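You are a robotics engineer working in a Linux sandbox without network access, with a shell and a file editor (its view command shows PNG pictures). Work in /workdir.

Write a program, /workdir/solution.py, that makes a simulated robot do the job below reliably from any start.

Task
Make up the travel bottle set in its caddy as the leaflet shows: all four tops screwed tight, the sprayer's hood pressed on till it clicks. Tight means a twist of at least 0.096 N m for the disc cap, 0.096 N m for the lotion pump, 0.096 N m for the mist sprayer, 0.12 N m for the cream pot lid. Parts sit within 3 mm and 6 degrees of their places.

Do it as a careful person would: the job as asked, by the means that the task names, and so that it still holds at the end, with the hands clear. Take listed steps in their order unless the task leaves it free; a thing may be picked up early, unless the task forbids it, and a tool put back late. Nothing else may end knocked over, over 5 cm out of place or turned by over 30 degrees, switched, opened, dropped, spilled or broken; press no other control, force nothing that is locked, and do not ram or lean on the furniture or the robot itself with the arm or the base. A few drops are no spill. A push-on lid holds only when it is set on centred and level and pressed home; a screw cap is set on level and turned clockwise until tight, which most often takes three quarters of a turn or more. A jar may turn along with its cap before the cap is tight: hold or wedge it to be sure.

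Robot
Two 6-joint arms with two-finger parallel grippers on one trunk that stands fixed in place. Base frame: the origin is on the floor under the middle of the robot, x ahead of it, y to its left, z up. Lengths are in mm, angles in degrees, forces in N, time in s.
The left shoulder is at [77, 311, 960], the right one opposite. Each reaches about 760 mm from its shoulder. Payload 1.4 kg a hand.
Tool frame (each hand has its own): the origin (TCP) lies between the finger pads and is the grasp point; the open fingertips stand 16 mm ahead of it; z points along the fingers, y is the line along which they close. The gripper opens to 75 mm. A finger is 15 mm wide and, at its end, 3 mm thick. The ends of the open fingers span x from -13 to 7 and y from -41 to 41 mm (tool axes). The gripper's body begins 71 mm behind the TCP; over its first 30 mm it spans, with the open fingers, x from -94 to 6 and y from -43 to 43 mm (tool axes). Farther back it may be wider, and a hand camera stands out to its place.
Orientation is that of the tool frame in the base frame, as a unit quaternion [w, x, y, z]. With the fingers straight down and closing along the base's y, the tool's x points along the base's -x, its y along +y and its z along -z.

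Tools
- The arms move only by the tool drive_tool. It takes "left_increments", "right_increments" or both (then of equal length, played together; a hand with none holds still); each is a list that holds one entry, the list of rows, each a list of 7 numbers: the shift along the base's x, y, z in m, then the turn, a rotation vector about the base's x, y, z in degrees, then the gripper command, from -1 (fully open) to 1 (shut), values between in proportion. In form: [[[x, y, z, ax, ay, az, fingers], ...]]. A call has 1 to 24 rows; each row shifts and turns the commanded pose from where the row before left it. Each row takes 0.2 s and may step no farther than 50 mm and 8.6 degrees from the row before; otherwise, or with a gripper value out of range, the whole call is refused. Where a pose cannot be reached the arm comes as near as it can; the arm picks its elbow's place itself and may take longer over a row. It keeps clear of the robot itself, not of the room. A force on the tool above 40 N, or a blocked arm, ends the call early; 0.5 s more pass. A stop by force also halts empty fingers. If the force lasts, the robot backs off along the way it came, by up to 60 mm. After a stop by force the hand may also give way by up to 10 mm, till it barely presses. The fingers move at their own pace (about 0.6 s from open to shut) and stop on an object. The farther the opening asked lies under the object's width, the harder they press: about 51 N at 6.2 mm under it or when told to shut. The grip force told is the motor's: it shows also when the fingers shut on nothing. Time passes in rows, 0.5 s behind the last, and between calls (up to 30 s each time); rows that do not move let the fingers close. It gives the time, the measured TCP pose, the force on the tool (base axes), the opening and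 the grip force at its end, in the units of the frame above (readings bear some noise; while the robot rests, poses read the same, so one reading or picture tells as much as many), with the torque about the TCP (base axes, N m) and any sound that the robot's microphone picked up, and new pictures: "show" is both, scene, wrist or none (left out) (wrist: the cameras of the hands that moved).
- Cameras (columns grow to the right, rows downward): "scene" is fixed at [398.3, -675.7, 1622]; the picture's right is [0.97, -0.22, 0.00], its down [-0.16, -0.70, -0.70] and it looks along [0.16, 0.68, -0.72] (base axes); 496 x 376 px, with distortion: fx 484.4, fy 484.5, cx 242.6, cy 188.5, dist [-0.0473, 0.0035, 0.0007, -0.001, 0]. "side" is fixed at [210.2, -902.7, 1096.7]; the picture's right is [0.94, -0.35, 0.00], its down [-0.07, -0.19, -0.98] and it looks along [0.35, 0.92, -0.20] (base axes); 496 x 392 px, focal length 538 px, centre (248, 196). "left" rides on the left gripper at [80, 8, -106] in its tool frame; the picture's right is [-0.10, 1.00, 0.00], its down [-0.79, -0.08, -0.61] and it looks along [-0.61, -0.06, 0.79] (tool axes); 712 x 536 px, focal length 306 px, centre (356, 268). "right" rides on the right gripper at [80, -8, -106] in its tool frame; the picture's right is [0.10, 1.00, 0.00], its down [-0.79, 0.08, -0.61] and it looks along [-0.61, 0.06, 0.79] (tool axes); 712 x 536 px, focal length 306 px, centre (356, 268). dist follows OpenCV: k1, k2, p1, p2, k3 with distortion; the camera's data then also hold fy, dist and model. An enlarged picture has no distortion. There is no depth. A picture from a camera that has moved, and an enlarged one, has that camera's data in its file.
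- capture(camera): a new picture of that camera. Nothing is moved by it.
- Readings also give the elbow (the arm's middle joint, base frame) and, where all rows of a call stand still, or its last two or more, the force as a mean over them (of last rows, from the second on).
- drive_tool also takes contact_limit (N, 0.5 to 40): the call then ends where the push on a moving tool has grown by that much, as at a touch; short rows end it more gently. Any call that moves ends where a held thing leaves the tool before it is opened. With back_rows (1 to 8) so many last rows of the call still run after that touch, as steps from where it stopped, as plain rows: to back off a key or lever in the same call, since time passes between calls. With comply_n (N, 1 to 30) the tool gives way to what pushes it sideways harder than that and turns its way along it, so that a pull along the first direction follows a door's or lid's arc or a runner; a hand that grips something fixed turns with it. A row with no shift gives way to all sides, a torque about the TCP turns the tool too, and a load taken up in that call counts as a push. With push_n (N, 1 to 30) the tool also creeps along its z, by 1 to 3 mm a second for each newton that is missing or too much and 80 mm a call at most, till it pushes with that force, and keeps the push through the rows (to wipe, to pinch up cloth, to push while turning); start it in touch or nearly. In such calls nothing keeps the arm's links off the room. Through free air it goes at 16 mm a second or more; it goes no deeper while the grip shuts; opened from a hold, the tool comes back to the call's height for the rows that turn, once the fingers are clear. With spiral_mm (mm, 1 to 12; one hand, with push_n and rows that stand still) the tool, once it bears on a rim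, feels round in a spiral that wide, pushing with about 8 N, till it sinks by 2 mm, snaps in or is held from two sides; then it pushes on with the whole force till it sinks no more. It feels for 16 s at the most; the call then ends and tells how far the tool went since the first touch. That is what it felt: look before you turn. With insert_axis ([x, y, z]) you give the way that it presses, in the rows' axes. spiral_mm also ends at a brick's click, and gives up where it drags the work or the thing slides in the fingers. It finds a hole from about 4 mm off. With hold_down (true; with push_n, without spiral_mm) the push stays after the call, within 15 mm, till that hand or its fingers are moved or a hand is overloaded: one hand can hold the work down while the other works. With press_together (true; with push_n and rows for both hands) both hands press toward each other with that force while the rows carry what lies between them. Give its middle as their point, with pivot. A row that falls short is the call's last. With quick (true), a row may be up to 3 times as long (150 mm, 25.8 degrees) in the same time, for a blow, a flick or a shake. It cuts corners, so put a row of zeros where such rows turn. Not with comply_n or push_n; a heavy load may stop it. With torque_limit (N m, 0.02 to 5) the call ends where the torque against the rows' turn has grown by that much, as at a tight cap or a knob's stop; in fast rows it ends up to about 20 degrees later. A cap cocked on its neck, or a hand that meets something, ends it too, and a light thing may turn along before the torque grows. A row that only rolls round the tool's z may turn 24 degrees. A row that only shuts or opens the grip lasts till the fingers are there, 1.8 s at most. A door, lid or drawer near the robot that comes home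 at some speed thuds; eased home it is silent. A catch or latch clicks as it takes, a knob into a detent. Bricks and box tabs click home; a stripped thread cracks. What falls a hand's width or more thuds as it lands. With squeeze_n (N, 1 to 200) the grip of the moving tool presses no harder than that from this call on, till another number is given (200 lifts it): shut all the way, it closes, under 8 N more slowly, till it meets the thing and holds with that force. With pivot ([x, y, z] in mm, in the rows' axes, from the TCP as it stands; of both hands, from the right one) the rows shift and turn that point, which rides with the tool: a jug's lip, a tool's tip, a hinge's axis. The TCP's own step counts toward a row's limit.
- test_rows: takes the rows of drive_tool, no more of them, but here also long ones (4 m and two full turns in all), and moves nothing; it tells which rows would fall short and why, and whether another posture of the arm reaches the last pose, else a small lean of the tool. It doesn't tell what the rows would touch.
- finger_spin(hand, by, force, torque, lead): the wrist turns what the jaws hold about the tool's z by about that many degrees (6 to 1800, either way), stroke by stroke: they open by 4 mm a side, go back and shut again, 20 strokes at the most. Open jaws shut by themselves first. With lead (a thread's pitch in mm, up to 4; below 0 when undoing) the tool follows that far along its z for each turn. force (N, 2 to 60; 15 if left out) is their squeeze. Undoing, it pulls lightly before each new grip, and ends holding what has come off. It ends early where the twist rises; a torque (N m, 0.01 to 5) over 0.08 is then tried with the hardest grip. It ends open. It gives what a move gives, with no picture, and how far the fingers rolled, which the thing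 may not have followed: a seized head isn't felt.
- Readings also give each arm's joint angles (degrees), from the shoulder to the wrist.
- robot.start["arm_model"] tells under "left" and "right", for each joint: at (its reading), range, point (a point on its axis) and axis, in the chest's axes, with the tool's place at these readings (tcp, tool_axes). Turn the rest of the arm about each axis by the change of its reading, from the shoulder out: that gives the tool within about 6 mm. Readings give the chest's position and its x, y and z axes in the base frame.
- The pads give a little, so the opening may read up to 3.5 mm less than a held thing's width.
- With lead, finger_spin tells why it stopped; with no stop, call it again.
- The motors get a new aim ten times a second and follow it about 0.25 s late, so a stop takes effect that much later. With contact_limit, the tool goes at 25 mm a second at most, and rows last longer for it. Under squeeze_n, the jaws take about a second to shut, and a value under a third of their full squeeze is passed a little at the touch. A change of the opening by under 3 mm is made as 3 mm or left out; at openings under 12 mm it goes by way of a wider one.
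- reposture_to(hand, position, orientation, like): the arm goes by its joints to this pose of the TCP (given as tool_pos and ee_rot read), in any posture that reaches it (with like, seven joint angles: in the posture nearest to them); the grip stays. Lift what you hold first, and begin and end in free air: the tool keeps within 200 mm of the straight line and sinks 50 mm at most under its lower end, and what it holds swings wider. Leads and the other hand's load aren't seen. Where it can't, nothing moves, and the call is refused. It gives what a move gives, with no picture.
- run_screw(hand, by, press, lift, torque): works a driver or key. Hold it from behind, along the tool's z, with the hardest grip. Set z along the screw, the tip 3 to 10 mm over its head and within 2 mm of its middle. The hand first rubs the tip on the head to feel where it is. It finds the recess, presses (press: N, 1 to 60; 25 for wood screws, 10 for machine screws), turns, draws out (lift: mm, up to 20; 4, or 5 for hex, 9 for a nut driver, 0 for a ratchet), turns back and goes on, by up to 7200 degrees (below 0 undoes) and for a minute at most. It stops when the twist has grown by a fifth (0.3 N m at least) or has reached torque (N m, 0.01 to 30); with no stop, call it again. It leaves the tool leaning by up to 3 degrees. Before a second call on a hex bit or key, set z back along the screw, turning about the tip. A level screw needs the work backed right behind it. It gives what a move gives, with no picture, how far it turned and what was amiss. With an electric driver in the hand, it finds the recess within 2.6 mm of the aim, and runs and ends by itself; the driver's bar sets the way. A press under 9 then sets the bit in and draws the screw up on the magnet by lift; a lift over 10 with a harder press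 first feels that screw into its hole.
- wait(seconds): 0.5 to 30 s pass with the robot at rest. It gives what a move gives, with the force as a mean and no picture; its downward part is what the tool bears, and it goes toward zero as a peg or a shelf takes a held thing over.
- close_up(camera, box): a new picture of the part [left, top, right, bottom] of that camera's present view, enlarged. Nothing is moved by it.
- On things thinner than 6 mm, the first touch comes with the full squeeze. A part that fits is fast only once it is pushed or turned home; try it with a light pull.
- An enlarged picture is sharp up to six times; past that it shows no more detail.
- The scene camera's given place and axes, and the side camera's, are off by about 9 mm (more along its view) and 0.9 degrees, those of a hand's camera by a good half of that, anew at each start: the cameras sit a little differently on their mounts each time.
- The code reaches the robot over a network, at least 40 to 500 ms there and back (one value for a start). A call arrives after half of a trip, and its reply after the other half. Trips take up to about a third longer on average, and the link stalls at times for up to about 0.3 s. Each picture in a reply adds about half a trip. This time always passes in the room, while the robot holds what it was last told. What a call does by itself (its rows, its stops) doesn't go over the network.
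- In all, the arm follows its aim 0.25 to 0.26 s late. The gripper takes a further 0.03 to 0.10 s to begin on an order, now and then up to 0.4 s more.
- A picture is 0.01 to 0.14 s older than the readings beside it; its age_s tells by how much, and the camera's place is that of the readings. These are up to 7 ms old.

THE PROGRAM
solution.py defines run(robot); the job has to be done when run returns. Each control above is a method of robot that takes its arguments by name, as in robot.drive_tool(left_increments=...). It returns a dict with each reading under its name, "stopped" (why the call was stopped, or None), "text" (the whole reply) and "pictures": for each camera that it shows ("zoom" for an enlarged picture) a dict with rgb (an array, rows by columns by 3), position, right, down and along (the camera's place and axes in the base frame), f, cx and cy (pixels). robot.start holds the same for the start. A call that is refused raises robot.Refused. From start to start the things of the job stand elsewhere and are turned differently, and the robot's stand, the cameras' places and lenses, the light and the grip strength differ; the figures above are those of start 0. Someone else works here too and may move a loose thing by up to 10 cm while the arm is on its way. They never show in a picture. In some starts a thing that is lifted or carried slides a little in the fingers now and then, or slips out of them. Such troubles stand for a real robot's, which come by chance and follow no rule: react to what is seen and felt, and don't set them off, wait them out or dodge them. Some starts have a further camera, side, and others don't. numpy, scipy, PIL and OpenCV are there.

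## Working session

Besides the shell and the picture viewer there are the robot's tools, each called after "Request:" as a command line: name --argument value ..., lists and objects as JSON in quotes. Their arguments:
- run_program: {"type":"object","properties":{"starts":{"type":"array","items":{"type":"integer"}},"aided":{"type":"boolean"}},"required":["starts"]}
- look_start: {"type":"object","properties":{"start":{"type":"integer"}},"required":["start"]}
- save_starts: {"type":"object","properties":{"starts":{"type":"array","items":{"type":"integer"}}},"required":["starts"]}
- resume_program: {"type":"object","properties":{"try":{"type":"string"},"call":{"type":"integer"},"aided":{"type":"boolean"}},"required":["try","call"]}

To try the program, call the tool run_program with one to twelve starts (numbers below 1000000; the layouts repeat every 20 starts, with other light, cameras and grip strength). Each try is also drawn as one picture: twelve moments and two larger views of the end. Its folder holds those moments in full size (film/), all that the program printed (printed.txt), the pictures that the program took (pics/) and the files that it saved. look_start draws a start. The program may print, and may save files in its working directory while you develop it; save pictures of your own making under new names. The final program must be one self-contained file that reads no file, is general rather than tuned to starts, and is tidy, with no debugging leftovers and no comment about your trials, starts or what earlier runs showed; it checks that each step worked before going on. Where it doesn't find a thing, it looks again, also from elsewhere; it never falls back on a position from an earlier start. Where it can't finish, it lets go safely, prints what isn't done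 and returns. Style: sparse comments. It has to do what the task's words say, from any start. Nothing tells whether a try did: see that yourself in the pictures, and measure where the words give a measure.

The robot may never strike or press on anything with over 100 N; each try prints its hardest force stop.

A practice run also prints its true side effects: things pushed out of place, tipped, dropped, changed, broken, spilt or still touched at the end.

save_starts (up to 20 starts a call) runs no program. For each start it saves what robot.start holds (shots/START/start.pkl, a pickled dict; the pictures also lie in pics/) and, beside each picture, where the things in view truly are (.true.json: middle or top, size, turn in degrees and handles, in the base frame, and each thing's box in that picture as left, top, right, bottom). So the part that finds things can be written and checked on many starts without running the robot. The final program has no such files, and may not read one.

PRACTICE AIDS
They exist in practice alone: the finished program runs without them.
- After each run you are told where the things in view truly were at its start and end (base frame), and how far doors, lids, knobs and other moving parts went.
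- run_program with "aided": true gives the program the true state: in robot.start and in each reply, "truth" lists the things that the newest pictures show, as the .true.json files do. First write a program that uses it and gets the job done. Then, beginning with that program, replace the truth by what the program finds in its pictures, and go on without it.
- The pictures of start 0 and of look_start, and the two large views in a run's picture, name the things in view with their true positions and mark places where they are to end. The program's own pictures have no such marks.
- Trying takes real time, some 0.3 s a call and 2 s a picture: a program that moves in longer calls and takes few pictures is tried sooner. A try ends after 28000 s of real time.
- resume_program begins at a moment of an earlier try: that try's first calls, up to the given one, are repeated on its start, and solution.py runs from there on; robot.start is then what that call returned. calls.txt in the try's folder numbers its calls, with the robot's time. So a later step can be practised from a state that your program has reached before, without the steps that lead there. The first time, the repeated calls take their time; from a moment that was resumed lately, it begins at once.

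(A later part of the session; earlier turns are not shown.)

```bash
cd /workdir && ls && wc -l src/*.py tools/*.py && cat src/a_geo.py src/b_models.py
```

```text
pics
runs
shots
solution.py
src
start0
tools
   215 src/a_geo.py
   144 src/b_models.py
   368 src/c_vision.py
   202 src/d_arm.py
   126 src/e_scene.py
    81 src/f_motion.py
    33 tools/base0.py
    92 tools/boot.py
    22 tools/cols.py
    60 tools/dev.py
    45 tools/dims.py
     7 tools/dims2.py
     6 tools/draw.py
    49 tools/errm.py
    20 tools/fik.py
    27 tools/fing0.py
    35 tools/fing1.py
    29 tools/fit0.py
    22 tools/fit6.py
    34 tools/kin.py
    27 tools/lag.py
    29 tools/lag2.py
    14 tools/mont.py
    24 tools/rep.py
    50 tools/shapes_p.py
     7 tools/showdims.py
    30 tools/t_boot.py
    32 tools/x1.py
    26 tools/x2.py
    18 tools/x3.py
    33 tools/x4.py
    29 tools/x5.py
  1936 total
"""Makes up the travel bottle set: bottles and pot into the caddy, then the tops and the hood.

The hand cameras are fitted to the edges of the board and of the things on it. That places the
things, shows how a held thing sits in the fingers, and teaches each arm where it truly is.
Lengths are in mm and angles in degrees; poses are 4 x 4 matrices in the base frame.
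"""
from functools import cache

import cv2
import numpy as np
from scipy.spatial import ConvexHull
from scipy.spatial.transform import Rotation

UP = np.array([0.0, 0.0, 1.0])


class Trouble(Exception):
    """A step that has not worked."""


# ---------------------------------------------------------------- poses

def rot(vector):
    return Rotation.from_rotvec(np.array(vector, float), degrees=True).as_matrix()


def rotvec(R):
    return Rotation.from_matrix(R).as_rotvec(degrees=True)


def pose(place=(0, 0, 0), R=None):
    T = np.eye(4)
    T[:3, 3] = place
    if R is not None:
        T[:3, :3] = R
    return T


def upright(place, yaw=0.0):
    return pose(place, rot(UP * yaw))


def inv(T):
    return pose(-T[:3, :3].T @ T[:3, 3], T[:3, :3].T)


def apply(T, points):
    return np.asarray(points, float) @ T[:3, :3].T + T[:3, 3]


def nudged(T, d):
    """T shifted by d[:3] and turned about its own origin by d[3:]."""
    return pose(T[:3, 3] + d[:3], rot(d[3:]) @ T[:3, :3])


def gap(A, B):
    """The nudge that takes B to A."""
    return np.r_[A[:3, 3] - B[:3, 3], rotvec(A[:3, :3] @ B[:3, :3].T)]


def shifted(T, shift):
    return pose(T[:3, 3] + shift, T[:3, :3])


def turn_about(point, vector):
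    R = rot(vector)
    return pose(point - R @ point, R)


def between(A, B, step=20.0, turn=5.0):
    """Even steps from A to B, without A."""
    d = gap(B, A)
    n = int(np.ceil(max(norm(d[:3]) / step, norm(d[3:]) / turn, 0.5)))
    return [nudged(A, d * (k + 1) / n) for k in range(n)]


def yaw_of(T):
    return np.degrees(np.arctan2(T[1, 0] - T[0, 1], T[0, 0] + T[1, 1]))


def lean_of(T):
    return np.degrees(np.arccos(np.clip(T[2, 2], -1, 1)))


def wrap(angle, period=360.0):
    return (angle + period / 2) % period - period / 2


def unit(v):
    return v / np.maximum(np.linalg.norm(v, axis=-1, keepdims=True), 1e-9)


def norm(v):
    return float(np.linalg.norm(v))


def grid(*axes):
    return np.stack(np.meshgrid(*axes, indexing='ij'), -1).reshape(-1, len(axes)).astype(float)


# ---------------------------------------------------------------- shapes

class Solid:
    """A convex lump with the name of its colour."""

    def __init__(self, corners, colour):
        self.corners = np.array(corners, float)
        hull = ConvexHull(self.corners)
        self.planes = hull.equations[np.unique(hull.equations.round(3), axis=0, return_index=True)[1]]
        self.faces, self.normals = self.corners[hull.simplices], hull.equations[:, :3]
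        self.middle = self.corners.mean(0)
        self.radius = np.linalg.norm(self.corners - self.middle, axis=1).max()
        self.colour = colour

    def distance(self, points):
        return (points @ self.planes[:, :3].T + self.planes[:, 3]).max(-1)

    def skin(self, spacing):
        """Points spread over the surface, and their normals."""
        a, b, c = self.faces.transpose(1, 0, 2)
        areas = np.cumsum(np.linalg.norm(np.cross(b - a, c - a), axis=1) / 2)
        k = np.arange(max(6, int(areas[-1] / spacing ** 2))) + 0.5
        face = np.searchsorted(areas, k / len(k) * areas[-1])
        s, t = np.sqrt(k * 0.7548777 % 1)[:, None], (k * 0.5698403 % 1)[:, None]
        return a[face] * (1 - s) + b[face] * s * (1 - t) + c[face] * s * t, self.normals[face]


class Shape:
    """Solids, and points on the edges that a camera can see of them.

    An edge point is: place, tangent, radius of its rounding (signed, for the side), the
    direction in which it faces, the least cosine with that direction, and a weight.
    """

    def __init__(self, step=2.5):
        self.step, self.solids, self.edges = step, [], np.zeros((0, 12))

    def points(self, P, T, radius=0.0, facing=(0, 0, 0), cosine=-1.0, weight=1.0):
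        rows = np.zeros((len(P), 12))
        rows[:, :3], rows[:, 3:6], rows[:, 6] = P, unit(np.asarray(T, float)), radius
        rows[:, 7:10], rows[:, 10], rows[:, 11] = facing, cosine, weight
        self.edges = np.vstack([self.edges, rows])

    def line(self, a, b, step=None, **options):
        a, b = np.array(a, float), np.array(b, float)
        n = max(2, int(norm(b - a) / (step or self.step)))
        self.points(a + np.outer((np.arange(n) + 0.5) / n, b - a), b - a, **options)

    def loop(self, corners, **options):
        for a, b in zip(corners, np.roll(corners, -1, axis=0)):
            self.line(a, b, **options)

    def ring(self, r, z, **options):
        a = np.linspace(0, 2 * np.pi, max(16, int(4 * np.pi * r / self.step)), endpoint=False)
        self.points(np.c_[r * np.cos(a), r * np.sin(a), z + 0 * a], np.c_[-np.sin(a), np.cos(a), 0 * a], **options)

    def drum(self, r, z0, z1, colour, outline=True):
        a = np.linspace(0, 2 * np.pi, 16, endpoint=False)
        self.solids.append(Solid([(r * np.cos(t), r * np.sin(t), z) for t in a for z in (z0, z1)], colour))
        for side in (r, -r) if outline else ():
            self.line((0, 0, z0 + 0.5), (0, 0, z1 - 0.5), step=self.step / 2, radius=side)

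    def block(self, low, high, colour, rounding=0.0, outline=True):
        low, high = np.array(low, float), np.array(high, float)
        middle, half, axes = (low + high) / 2, (high - low) / 2 - rounding, np.eye(3)
        signs = grid((-1, 1), (-1, 1), (-1, 1))
        self.solids.append(Solid([middle + s * (half + rounding * e) for s in signs for e in axes], colour))
        for k in range(3) if outline else ():
            for i, j in grid((-1, 1), (-1, 1)):
                out = i * axes[k - 1] + j * axes[k - 2]
                a, b = middle + (out - axes[k]) * half, middle + (out + axes[k]) * half
                if rounding:
                    for side in (rounding, -rounding):
                        self.line(a, b, radius=side, facing=unit(out), cosine=0.7)
                else:
                    self.line(a, b)

    def label(self, middle, facing, half_width, half_height, colour):
        middle, facing = np.array(middle, float), np.array(facing, float)
        side = np.cross(UP, facing) * half_width
        corners = np.array([middle + i * side + j * half_height * UP for i, j in ((-1, -1), (1, -1), (1, 1), (-1, 1))])
        self.loop(corners, facing=facing, cosine=0.25)
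        self.solids.append(Solid(np.vstack([corners, corners - 0.1 * facing]), colour))

    def finish(self, spacing):
        """Spreads coloured spots over the outside."""
        skins = [s.skin(spacing) for s in self.solids]
        P, N = (np.vstack([skin[k] for skin in skins]) for k in (0, 1))
        colours = np.concatenate([[list(COLOURS).index(s.colour)] * len(skin[0]) for s, skin in zip(self.solids, skins)])
        outside = np.all([s.distance(P + 0.05 * N) > 0 for s in self.solids], axis=0)
        outside &= np.all([s.distance(P + 0.15 * N) > 0 for s in self.solids], axis=0)
        self.spots, self.normals, self.colours = P[outside], N[outside], colours[outside]
        self.corners = np.vstack([s.corners for s in self.solids])
        self.middle = (self.corners.min(0) + self.corners.max(0)) / 2
        return self


def hidden(eye, points, placed_solids, shrink=0.45):
    """Which of the points lie behind one of the solids, given as (pose, solid)."""
    out = np.zeros(len(points), bool)
    rays = points - eye
    length2 = (rays ** 2).sum(1)
    for T, solid in placed_solids:
        to_middle = apply(T, solid.middle) - eye
        t = np.clip(rays @ to_middle / length2, 0, 1)
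        miss2 = ((rays * t[:, None] - to_middle) ** 2).sum(1)
        near = np.flatnonzero((miss2 < (solid.radius - min(shrink, 0)) ** 2) & ~out)
        if len(near):
            normals = solid.planes[:, :3] @ T[:3, :3].T
            outside = normals @ (eye - T[:3, 3]) + solid.planes[:, 3] + shrink
            rate = rays[near] @ normals.T
            cross = -outside / np.where(np.abs(rate) < 1e-9, 1e-9, rate)
            enter = np.where(rate < 0, cross, 0).max(1)
            out[near] = np.maximum(enter, 0) < np.where(rate >= 0, cross, 1).min(1).clip(None, 1)
    return out


# ---------------------------------------------------------------- the things; each stands on its origin

# Against the board: log red/green, log blue/green, log brightness; spread of hue and of brightness.
COLOURS = {
    'grey': (0.0, 0.0, -0.05, 0.035, 0.18), 'table': (0.21, -0.35, 0.3, 0.05, 0.25),
    'wood': (0.32, -0.47, -0.3, 0.06, 0.4), 'green': (-0.42, -0.47, -0.2, 0.07, 0.4),
    'orange': (0.5, -0.76, -0.1, 0.07, 0.4), 'blue': (-0.45, 0.31, -0.15, 0.06, 0.4),
    'pink': (0.42, 0.09, 0.0, 0.06, 0.4), 'sky': (-0.2, 0.14, 0.1, 0.04, 0.35),
    'white': (0.05, -0.1, 0.42, 0.04, 0.3), 'black': (0.0, -0.02, -1.15, 0.06, 0.3),
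    'finger': (0.07, -0.13, -0.9, 0.07, 0.3),
}
BOARD = (150.0, 260.0, 8.0)
BLOCK_HEIGHT = 65.4
CADDY_FLOOR = 6.0
POCKETS = {'green': (96.0, 22.9, 33.8), 'orange': (32.0, 22.9, 33.8), 'blue': (-32.0, 22.9, 33.8),
           'pot': (-98.0, 26.9, 25.8)}
TUBE = 60.0


def square(x, y, half, z):
    return [(x + i * half, y + j * half, z) for i, j in ((-1, -1), (1, -1), (1, 1), (-1, 1))]


def board_shape():
    s = Shape(6.0)
    s.block((-BOARD[0], -BOARD[1], -BOARD[2]), (BOARD[0], BOARD[1], 0), 'grey', 3.85)
    return s.finish(25)


def block_shape():
    s = Shape(3.5)
    s.block((-19.9, -67.4, 0), (19.9, 67.4, BLOCK_HEIGHT), 'wood')
    return s.finish(10)


def caddy_shape():
    s = Shape(3.0)
    s.block((-40, -135, 0), (40, 135, CADDY_FLOOR), 'wood', 1.5)
    for name, (y, half, top) in POCKETS.items():
        s.loop(square(0, y, half, top))
        s.loop(square(0, y, half - 3.2, top), weight=0.5)
        for low, high in zip(square(0, y, half, CADDY_FLOOR), square(0, y, half, top)):
            s.line(low, high)
        outer, inner = square(0, y, half, CADDY_FLOOR), square(0, y, half - 4, CADDY_FLOOR)
        for k in range(4):
            foot = np.array([outer[k - 1], outer[k], inner[k - 1], inner[k]])
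            s.solids.append(Solid(np.vstack([foot, foot + (top - CADDY_FLOOR) * UP]), 'wood'))
        if name != 'pot':
            s.label((-half - 0.12, y, 19.2), (-1, 0, 0), 20, 6, name)
    return s.finish(9)


def flask_shape(colour, half, shoulder, neck, lip, bore, top, label):
    s = Shape()
    s.block((-half, -half, 0), (half, half, shoulder), colour, 4.3)
    s.drum(neck, shoulder + 1, top - 2, colour)
    s.drum(lip, shoulder, top, colour, outline=False)
    s.ring(lip, top, weight=0.5)
    s.ring(bore, top)
    for facing in np.array([(1, 0, 0), (-1, 0, 0), (0, 1, 0), (0, -1, 0)]):
        s.label(facing * (half + 0.12) + UP * label[0], facing, *label[1:], 'white')
    return s.finish(6)


def bottle_shape(colour):
    return flask_shape(colour, 17.1, 74.5, 8.9, 8.2, 6.4, 88.8, (51.8, 12.6, 9.2))


def pot_shape():
    return flask_shape('pink', 21.05, 39.9, 17.2, 16.5, 15.0, 50.9, (28.7, 15.1, 7.6))


def cup_shape(colour, r, side, top):
    s = Shape()
    s.drum(r, 0, side, colour)
    s.drum(r - 1, side, top, colour, outline=False)
    s.ring(r, 0)
    s.ring(r, side)
    return s


def disc_shape():
    s = Shape()
    s.drum(12.8, 0, 15, 'black')
    s.drum(12.3, 15, 23, 'black')
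    s.drum(9.5, 23, 24.4, 'green', outline=False)
    s.ring(12.8, 0)
    s.ring(9.5, 24.4)
    return s.finish(3.5)


def pump_shape():
    s = cup_shape('white', 13.05, 15.7, 16.6)
    s.drum(3.9, 16.6, 27.8, 'white')
    s.drum(8.47, 27.8, 35.8, 'orange')
    s.ring(8.47, 27.8)
    s.ring(8.47, 35.8)
    s.block((-20, -3, 30), (-7, 3, 36), 'orange', 1.2)
    return s.finish(3.0)


def sprayer_shape():
    s = cup_shape('white', 13.05, 15.7, 16.6)
    s.drum(9.5, 16.6, 24.3, 'white')
    s.drum(5.87, 24.3, 35.8, 'blue')
    s.ring(5.87, 24.3)
    s.ring(5.87, 35.8)
    return s.finish(3.0)


# ---------------------------------------------------------------- the hand, in the tool's frame

@cache
def hand_solids(opening):
    """Fingers and body, as far as the hand's own camera sees them."""
    tip = [(x, y, 15.5) for x in (6.5, -7) for y in (-0.3, 2.2)]
    knee = [(x, y, -11) for x in (6.5, -31) for y in (0, 6.5)]
    root = [(x, y, z) for x, z in ((6.5, -54), (6.5, -63), (-72, -54), (-90, -63)) for y in (2.5, 25)]
    fingers = [Solid((np.array(part) + (0, opening / 2, 0)) * (1, side, 1), 'finger')
               for side in (1, -1) for part in (tip + knee, knee + root)]
    return fingers + [Solid(grid((-94, 7), (-47, 47), (-60, -100)), 'finger')]


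@cache
def hand_points(opening, camera):
    """Points all over the hand, for keeping it clear of things."""
    fingers, body = hand_solids(opening)[:4], hand_solids(opening)[4]
    wrist = Solid(grid((-85, -5), (-40, 40), (-100, -200)), 'finger')
    eye = Solid(camera + grid((-12, 16), (-13, 13), (-16, 12)), 'finger')
    stalk = Solid(np.vstack([camera + grid((-8, 8), (-10, 10), (-25, -8)), grid((-5,), (-10, 10), (-150, -115))]), 'finger')
    spacings = zip(fingers + [body, wrist, eye, stalk], (4, 8, 4, 8, 12, 25, 8, 15))
    return np.vstack([part for solid, spacing in spacings for part in (solid.skin(spacing)[0], solid.corners)])


def finger_shape(opening):
    s = Shape(2.0)
    lines = [((6, 2, 14), (6, 6.15, -9.4), 2), ((6.4, 7.4, -14.5), (6.4, 20.57, -46), 2),
             ((6, 0.3, 15.3), (6, 1.5, 15.3), 0.15), ((-10.05, -0.59, 13), (-49.1, 1.63, -30.75), 4)]
    for side in (1, -1):
        for a, b, step in lines if opening > 30 else lines[:3]:
            s.line(*(np.array([a, b]) + (0, opening * 0.5085, 0)) * (1, side, 1), step=step)
    return s
```

```bash
cd /workdir && cat src/c_vision.py
```

```text
# ---------------------------------------------------------------- pictures

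class Picture:
    """A pinhole picture. Its camera's pose is kept apart, since that is what gets fitted."""

    def __init__(self, data, zoom=1.0):
        self.rgb, self.f, self.centre, self.zoom = data['rgb'], data['f'], np.array([data['cx'], data['cy']]), zoom
        if data.get('dist') is not None and np.any(data['dist']):
            K = np.array([[data['f'], 0, data['cx']], [0, data.get('fy', data['f']), data['cy']], [0, 0, 1]])
            square_pixels = K.copy()
            square_pixels[1, 1] = self.f
            self.rgb = cv2.undistort(self.rgb, K, np.array(data['dist'], float), None, square_pixels)
        U, _, V = np.linalg.svd(np.c_[data['right'], data['down'], data['along']])
        self.given = pose(data['position'], U @ V)
        self.size = np.array(self.rgb.shape[1::-1])
        self.smooth = cv2.GaussianBlur(self.rgb.astype('f4'), (0, 0), 0.7)
        logs = np.log(cv2.GaussianBlur(self.smooth, (0, 0), 0.8) + 4)
        self.tones = np.dstack([logs[..., 0] - logs[..., 1], logs[..., 2] - logs[..., 1], logs.mean(2)])
        self.white, self.likeness = None, None

    def project(self, camera, points):
        local = (points - camera[:3, 3]) @ camera[:3, :3]
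        depth = np.maximum(local[..., 2:], 1.0)
        return self.centre + self.f * local[..., :2] / depth, local[..., 2]

    def inside(self, pixels, margin=0):
        return ((pixels > margin) & (pixels < self.size - 1 - margin)).all(-1)

    def index(self, pixels):
        whole = np.clip(pixels, 0, self.size - 1).astype(int)
        return whole[..., 1], whole[..., 0]

    def colours(self):
        """The log likelihood of each colour at each pixel."""
        if self.likeness is None:
            red, blue, bright = cv2.split(self.tones - self.white.astype('f4'))
            layers = []
            for r, b, level, hue_spread, spread in COLOURS.values():
                strength = np.clip((red * r + blue * b) / (r * r + b * b + 1e-6), 0.8, 1.35)
                d2 = ((red - strength * r) ** 2 + (blue - strength * b) ** 2) / hue_spread ** 2
                d2 += ((bright - level) / spread) ** 2
                layers.append(-2.5 * np.log1p(d2 / 4) - 0.5 * np.log(hue_spread * spread / 0.01))
            self.likeness = np.array(layers, 'f4')
        return self.likeness

    def edge_strength(self):
        """The picture's structure tensor, with strong and faint edges brought near each other."""
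        gx, gy = (cv2.Sobel(self.smooth, -1, *order, scale=0.125) for order in ((1, 0), (0, 1)))
        tensor = np.dstack([(gx * gx).sum(2), (gx * gy).sum(2), (gy * gy).sum(2)])
        return cv2.GaussianBlur(tensor / (tensor[..., :1] + tensor[..., 2:] + 60), (0, 0), 1.0)

    def nearest_edges(self, camera, points, tangents, reach):
        """For each point: the likeliest edge across it, the direction across, and how far to trust it."""
        pixels = self.project(camera, points)[0]
        along = unit(self.project(camera, points + 0.1 * tangents)[0] - pixels)
        across = np.c_[-along[:, 1], along[:, 0]]
        s = np.arange(-reach - 1.5, reach + 1.51, 0.5)
        profile = 0
        for shift in (-1.5, 0, 1.5):
            q = (pixels[:, None] + s[None, :, None] * across[:, None] + shift * along[:, None] - 0.5).astype('f4')
            profile = profile + cv2.remap(self.smooth, q[..., 0], q[..., 1], cv2.INTER_LINEAR,
                                          borderMode=cv2.BORDER_REPLICATE) / 3
        slope, s = np.linalg.norm(profile[:, 2:] - profile[:, :-2], axis=2), s[1:-1]
        middle = slope[:, 1:-1]
        peaks = (middle > slope[:, :-2]) & (middle >= slope[:, 2:]) & (middle > 3)
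        merit = np.where(peaks, middle / (middle + 15) * np.exp(-(s[1:-1] / reach) ** 2), 0)
        rows, best = np.arange(len(points)), merit.argmax(1) + 1
        a, b, c = (slope[rows, best + k] for k in (-1, 0, 1))
        found = merit.max(1) > 0
        offset = np.where(found, s[best] + 0.25 * (a - c) / np.minimum(a - 2 * b + c, -1e-6), 0)
        return pixels + offset[:, None] * across, across, np.where(found, b / (b + 10), 0)


def outline(eye, shape, T):
    """The shape's edge points as seen from the eye: places, tangents and weights."""
    E, R = shape.edges, T[:3, :3]
    P, tangents, facing, radius = apply(T, E[:, :3]), E[:, 3:6] @ R.T, E[:, 7:10] @ R.T, E[:, 6]
    view = eye - P
    square_on = view - (view * tangents).sum(1)[:, None] * tangents
    k = np.minimum(np.abs(radius) / np.maximum(np.linalg.norm(square_on, axis=1), 1e-6), 1)[:, None]
    out = np.sign(radius)[:, None] * unit(np.cross(tangents, square_on)) * np.sqrt(1 - k ** 2) + unit(square_on) * k
    seen = np.where(radius != 0, (out * facing).sum(1), (unit(view) * facing).sum(1)) >= E[:, 10]
    return (P + np.abs(radius)[:, None] * out)[seen], tangents[seen], E[seen, 11]


def seek(score, spread, rounds=9, tries=400, seed=0):
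    """The nudge with the best score, by a shrinking cloud of random ones, and that score."""
    rng, spread = np.random.default_rng(seed), np.array(spread, float)
    mean, root, best = np.zeros(len(spread)), np.diag(spread), np.zeros(len(spread))
    for _ in range(rounds):
        cloud = np.vstack([best, mean, mean + rng.standard_normal((tries, len(root))) @ root])
        scores = score(cloud)
        elite = cloud[np.argsort(-scores)[:tries // 12]]
        best, mean = elite[0], elite.mean(0)
        root = np.vstack([(elite - mean) * 1.15 / np.sqrt(len(elite)), np.diag(spread) * 0.01])
    return best, scores.max()


def scatter(points, origin, nudges):
    """The points under each of the nudges about the origin."""
    return (points - origin) @ rot(nudges[:, 3:]).transpose(0, 2, 1) + (origin + nudges[:, :3])[:, None]


# ---------------------------------------------------------------- the scene

FIXED = (0.01,) * 6
STANDING = (2, 2, 0.02, 0.02, 0.02, 3)
SEATED = (0.6, 0.6, 0.3, 1, 1, 2)
GRIPPED = (0.05, 0.1, 0.1, 0.1, 0.05, 0.1)
SLIPPED = (4, 2, 4, 3, 10, 3)


class Thing:
    """A rigid thing. It rides on its parent, a thing or an arm, give or take its slack."""

    def __init__(self, name, shape, period=0):
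        self.name, self.shape, self.period = name, shape, period
        self.local, self.parent, self.slack = None, None, STANDING
        self.match, self.support, self.doubt = 0.0, 0, None

    @property
    def T(self):
        return self.parent.T @ self.local if self.parent else self.local

    @property
    def place(self):
        return self.T[:3, 3]

    def put(self, T, parent=None, slack=STANDING):
        self.local, self.parent, self.slack = inv(parent.T) @ T if parent else T, parent, slack

    def move(self, T):
        self.put(T, self.parent, self.slack)

    def line(self):
        """This thing and all that it rides on."""
        if isinstance(self.parent, Thing):
            return [self] + self.parent.line()
        return [self, self.parent] if self.parent else [self]

    def solids(self):
        T = self.T
        return [(T, solid) for solid in self.shape.solids]


class Eye:
    """A camera that stands still."""

    def __init__(self, name, T, shift, turn):
        self.name, self.T, self.spread = name, T, np.diag(np.square([shift] * 3 + [turn] * 3, dtype=float))
        self.white, self.masks = np.array([-0.04, -0.01, 4.5]), []

    @property
    def camera(self):
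        return self.T

    def covariance(self):
        return self.spread

    def learn(self, expected, covariance):
        self.spread = covariance + np.diag(np.square([0.3] * 3 + [0.03] * 3))

    def solids(self):
        return self.masks


def rim(out, step=12):
    """Points round the board, so far outside its edge."""
    x, y = BOARD[0] + out, BOARD[1] + out
    along_x, along_y = np.arange(-BOARD[0] + 20, BOARD[0] - 19, step), np.arange(-BOARD[1] + 20, BOARD[1] - 19, step)
    z = (-BOARD[2] if out > 0 else 0,)
    return np.vstack([grid((-x, x), along_y, z), grid(along_x, (-y, y), z)])


class View:
    """Pictures from one place, by an eye (an arm or a fixed camera), of the things known so far."""

    def __init__(self, eye, pictures, things):
        self.eye, self.pictures, self.picture, self.all = eye, pictures, pictures[0], things
        self.tensor, self.picture.white = None, eye.white

    def freeze(self):
        """Keeps the view usable after its arm has moved on."""
        eye = Eye(self.eye.name, self.eye.camera, 1, 0.2)
        eye.white, eye.masks, self.eye = self.eye.white, self.eye.solids(), eye
        return self

    @property
    def things(self):
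        return [t for t in self.all if t.local is not None]

    def edges(self, things):
        """The edge points of the things that nothing hides, and whose they are."""
        eye = self.eye.camera[:3, 3]
        parts = [outline(eye, t.shape, t.T) for t in things]
        P, tangents, weights = (np.concatenate([part[k] for part in parts]) for k in range(3))
        owner = np.repeat(np.arange(len(things)), [len(part[0]) for part in parts])
        pixels, depth = self.picture.project(self.eye.camera, P)
        keep = np.flatnonzero(self.picture.inside(pixels, 4) & (depth > 30))
        keep = keep[~hidden(eye, P[keep], self.eye.solids(), -1.2)]
        keep = keep[~hidden(eye, P[keep], [s for t in self.things for s in t.solids()])]
        return P[keep], tangents[keep], weights[keep], owner[keep]

    def paint(self, without=()):
        """The colour (-1: unknown) and the depth that each pixel should have."""
        camera, picture = self.eye.camera, self.picture
        colour = np.full(picture.size[::-1], -1, 'i4')
        depth = np.full(picture.size[::-1], 1e4, 'f4')
        board = self.all[0]
        table = Solid(grid((-BOARD[0] - 35, BOARD[0] + 35), (-BOARD[1] - 35, BOARD[1] + 35), (-9, -8)), 'table')
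        solids = [s for t in self.things[1:] if not any(w in t.line() for w in without) for s in t.solids()]
        solids += self.eye.solids()
        ranges = [1e4 if s.radius > 100 else norm(apply(T, s.middle) - camera[:3, 3]) for T, s in solids]
        order = [(1e4, (board.T, table)), (1e4, board.solids()[0])] + sorted(zip(ranges, solids), key=lambda r: -r[0])
        for far, (T, solid) in order:
            P = apply(T, solid.corners)
            if (picture.project(camera, P)[1] < 20).any():
                P = np.vstack([(P[:, None] * t + P[None] * (1 - t)).reshape(-1, 3) for t in np.linspace(0, 0.5, 10)])
            pixels, z = picture.project(camera, P)
            if (z >= 20).sum() > 3:
                hull = cv2.convexHull(pixels[z >= 20].astype('i4'))
                cv2.fillConvexPoly(colour, hull, list(COLOURS).index(solid.colour))
                cv2.fillConvexPoly(depth, hull, 0.0 if solid.colour == 'finger' else far)
        return colour, depth

    def balance(self):
        """Takes the board's grey as the white point, where enough of it shows."""
        tones = self.picture.tones[self.paint()[0] == 0]
        tones = tones[np.abs(tones[:, :2] - self.eye.white[:2]).sum(1) < 0.3]
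        if len(tones) > 1500:
            self.eye.white = np.median(tones, 0)
        self.picture.white, self.picture.likeness = self.eye.white, None

    def evidence(self, thing, most=400):
        """A function that rates poses (places, turns) of the thing by how well they explain the colours.

        It gives the sum over the spots in view, and the sum that a perfect match would give.
        """
        camera, picture, shape = self.eye.camera, self.picture, thing.shape
        colour, depth = self.paint([thing])
        likeness = picture.colours()
        ground = np.take_along_axis(likeness, np.maximum(colour, 0)[None], 0)[0]
        ground = np.where(colour < 0, np.maximum(likeness.max(0) - 1.5, -4), np.maximum(ground, -4.5))
        ground = np.maximum(ground, likeness[list(COLOURS).index('grey')] - 1)
        gain = np.clip((likeness - ground) / 2.5, -1, 1)
        every = 1 + len(shape.spots) // most
        spots, normals, colours = shape.spots[::every], shape.normals[::every], shape.colours[::every]
        worth = np.where(colours == list(COLOURS).index('white'), 0.3, 1.0)

        def rate(places, turns):
            sums = []
            for k in range(0, len(places), 1500):
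                R = turns[k:k + 1500].transpose(0, 2, 1)
                P = spots @ R + places[k:k + 1500, None]
                pixels, z = picture.project(camera, P)
                rays = camera[:3, 3] - P
                far = np.linalg.norm(rays, axis=2)
                v, u = picture.index(pixels)
                area = np.maximum((normals @ R * rays).sum(2) / far, 0) * worth
                area *= picture.inside(pixels) & (z > 30) & (far < depth[v, u] + 10)
                sums.append(np.c_[(area * gain[colours, v, u]).sum(1), area.sum(1)])
            return np.vstack(sums).T / (worth.sum() / 4)
        return rate

    def edge_merit(self, points, tangents, origin):
        """A function that rates nudges of the points by the edges under them."""
        camera, picture = self.eye.camera, self.picture
        if self.tensor is None:
            self.tensor = picture.edge_strength()
        along = unit(picture.project(camera, points + tangents)[0] - picture.project(camera, points)[0])
        a, b = -along[:, 1], along[:, 0]
        pattern = np.c_[a * a - b * b / 2, 3 * a * b, b * b - a * a / 2]

        def rate(nudges):
            v, u = picture.index(picture.project(camera, scatter(points, origin, nudges))[0])
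            return (self.tensor[v, u] * pattern).sum(2).mean(1)
        return rate

    def aim(self, goes=1):
        """Moves the eye, within its doubt, to where colours and edges suit the scene best."""
        eye, picture, board = self.eye, self.picture, self.all[0]
        still = [t for t in self.things if eye not in t.line()]
        P, colours = [apply(board.T, rim(out)) for out in (-20, -5, 5, 20)], [0, 0, 1, 1]
        colours = [np.full(len(points), colour) for points, colour in zip(P, colours)]
        P += [apply(t.T, t.shape.spots[::3]) for t in still[1:]]
        P, colours = np.vstack(P), np.concatenate(colours + [t.shape.colours[::3] for t in still[1:]])
        shown = ~hidden(eye.camera[:3, 3], P, [s for t in self.things[1:] for s in t.solids()])
        P, colours, likeness = P[shown], colours[shown], picture.colours()
        suits = np.clip((likeness - likeness.max(0)) / 2.5, -1, 0) + 0.5
        suits[1] -= 2 * np.clip(suits[0] - suits[1], 0, 1)  # things may hide the board, but no grey lies beside it
        suits[:, self.paint()[1] == 0] = 0
        points, tangents, _, _ = self.edges(still)
        every = 1 + len(points) // 400
        edges = self.edge_merit(points[::every], tangents[::every], eye.T[:3, 3]) if len(points) > 20 else None
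        root = np.linalg.cholesky(eye.covariance()).T

        def score(draws):
            pixels, z = picture.project(eye.camera, scatter(P, eye.T[:3, 3], -draws @ root))
            colour = (suits[(colours, *picture.index(pixels))] * (picture.inside(pixels) & (z > 30))).mean(1)
            return 2 * colour + (edges(-draws @ root) if edges else 0) - 0.003 * (draws ** 2).sum(1)
        d = -max((seek(score, [1.3] * 6, 14, 700, seed) for seed in range(goes)), key=lambda found: found[1])[0] @ root
        eye.T = inv(shifted(turn_about(eye.T[:3, 3], d[3:]), d[:3])) @ eye.T

    def snap(self, thing, spread):
        """Moves the thing, within the spread, to where colours and edges suit it best."""
        T, spread = thing.T, np.array(spread, float)
        middle = apply(T, thing.shape.middle) if spread[3] > 1 else T[:3, 3]
        P, tangents, _, _ = self.edges([t for t in self.things if thing in t.line()])
        if len(P) < 12:
            return
        every = 1 + len(P) // 300
        colours, edges = self.evidence(thing), self.edge_merit(P[::every], tangents[::every], middle)

        def score(nudges):
            gain = colours(scatter(T[None, :3, 3], middle, nudges)[:, 0], rot(nudges[:, 3:]) @ T[:3, :3])[0]
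            return gain + edges(nudges) - 0.01 * ((nudges / spread) ** 2).sum(1)
        d = seek(score, spread)[0]
        thing.move(shifted(turn_about(middle, d[3:]) @ T, d[:3]))

    def fit(self, expected, reaches=(5, 3.5, 2.5, 2, 1.5)):
        """Fits the eye, expected at the given pose, and all things to the edges; gives the eye's covariance."""
        things, eye = self.things, self.eye
        nodes = [eye] + things
        rides = np.array([[node in t.line() for node in nodes] for t in things], float)
        rides[:, 0] -= 1
        prior = np.diag(np.concatenate([np.ones(6)] + [1 / np.square(t.slack) for t in things]))
        prior[:6, :6] = np.linalg.inv(eye.covariance())
        total = np.r_[gap(eye.T, expected), np.zeros(6 * len(things))]
        for reach in reaches:
            P, tangents, weights, owner = self.edges(things)
            camera, origins, rows = eye.camera, np.array([node.T[:3, 3] for node in nodes]), []
            for picture in self.pictures:
                pixels, depth = picture.project(camera, P)
                k = np.flatnonzero(picture.inside(pixels, 5))
                if not len(k):
                    continue
                width = reach * picture.zoom ** 0.75
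                target, across, trust = picture.nearest_edges(camera, P[k], tangents[k], width)
                depthwise = -(across * (pixels[k] - picture.centre)).sum(1) / picture.f
                slope = (np.c_[across, depthwise] * (picture.f / depth[k])[:, None]) @ camera[:3, :3].T
                lever = np.radians(np.cross(P[k, None] - origins, slope[:, None]))
                J = np.concatenate([slope[:, None] + 0 * lever, lever], 2) * rides[owner[k]][:, :, None]
                noise = 0.6 + (0.25 * picture.f / depth[k]) ** 2
                rows.append((J.reshape(len(k), -1), ((pixels[k] - target) * across).sum(1),
                             trust * weights[k] / noise, np.full(len(k), width), owner[k]))
            if not rows:
                return eye.covariance()
            J, miss, trust, width, whose = (np.concatenate([row[i] for row in rows]) for i in range(5))
            step = np.zeros(len(prior))
            for _ in range(4):
                w = trust / (1 + ((miss + J @ step) * 3.5 / width) ** 2) * (1.5 / reach) ** 2
                H = prior + J.T @ (J * w[:, None])
                step = -np.linalg.solve(H, J.T @ (w * miss) + prior @ total)
            total += step
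            locals_ = [nudged(t.T, step[6 * k + 6:6 * k + 12]) for k, t in enumerate(things)]
            locals_ = [inv(t.parent.T) @ T if t.parent else T for t, T in zip(things, locals_)]
            for thing, local in zip(things, locals_):
                thing.local = local
            eye.T = nudged(eye.T, step[:6])
        close = (np.abs(miss + J @ step) < 0.65 * width) & (trust > 0)
        covariance = np.linalg.inv(H)
        for k, thing in enumerate(things):
            thing.support = int((whose == k).sum())
            thing.match = close[whose == k].mean() if thing.support else 0.0
            thing.doubt = np.sqrt(np.diag(covariance)[6 * k + 6:6 * k + 12])
        return covariance[:6, :6]
```

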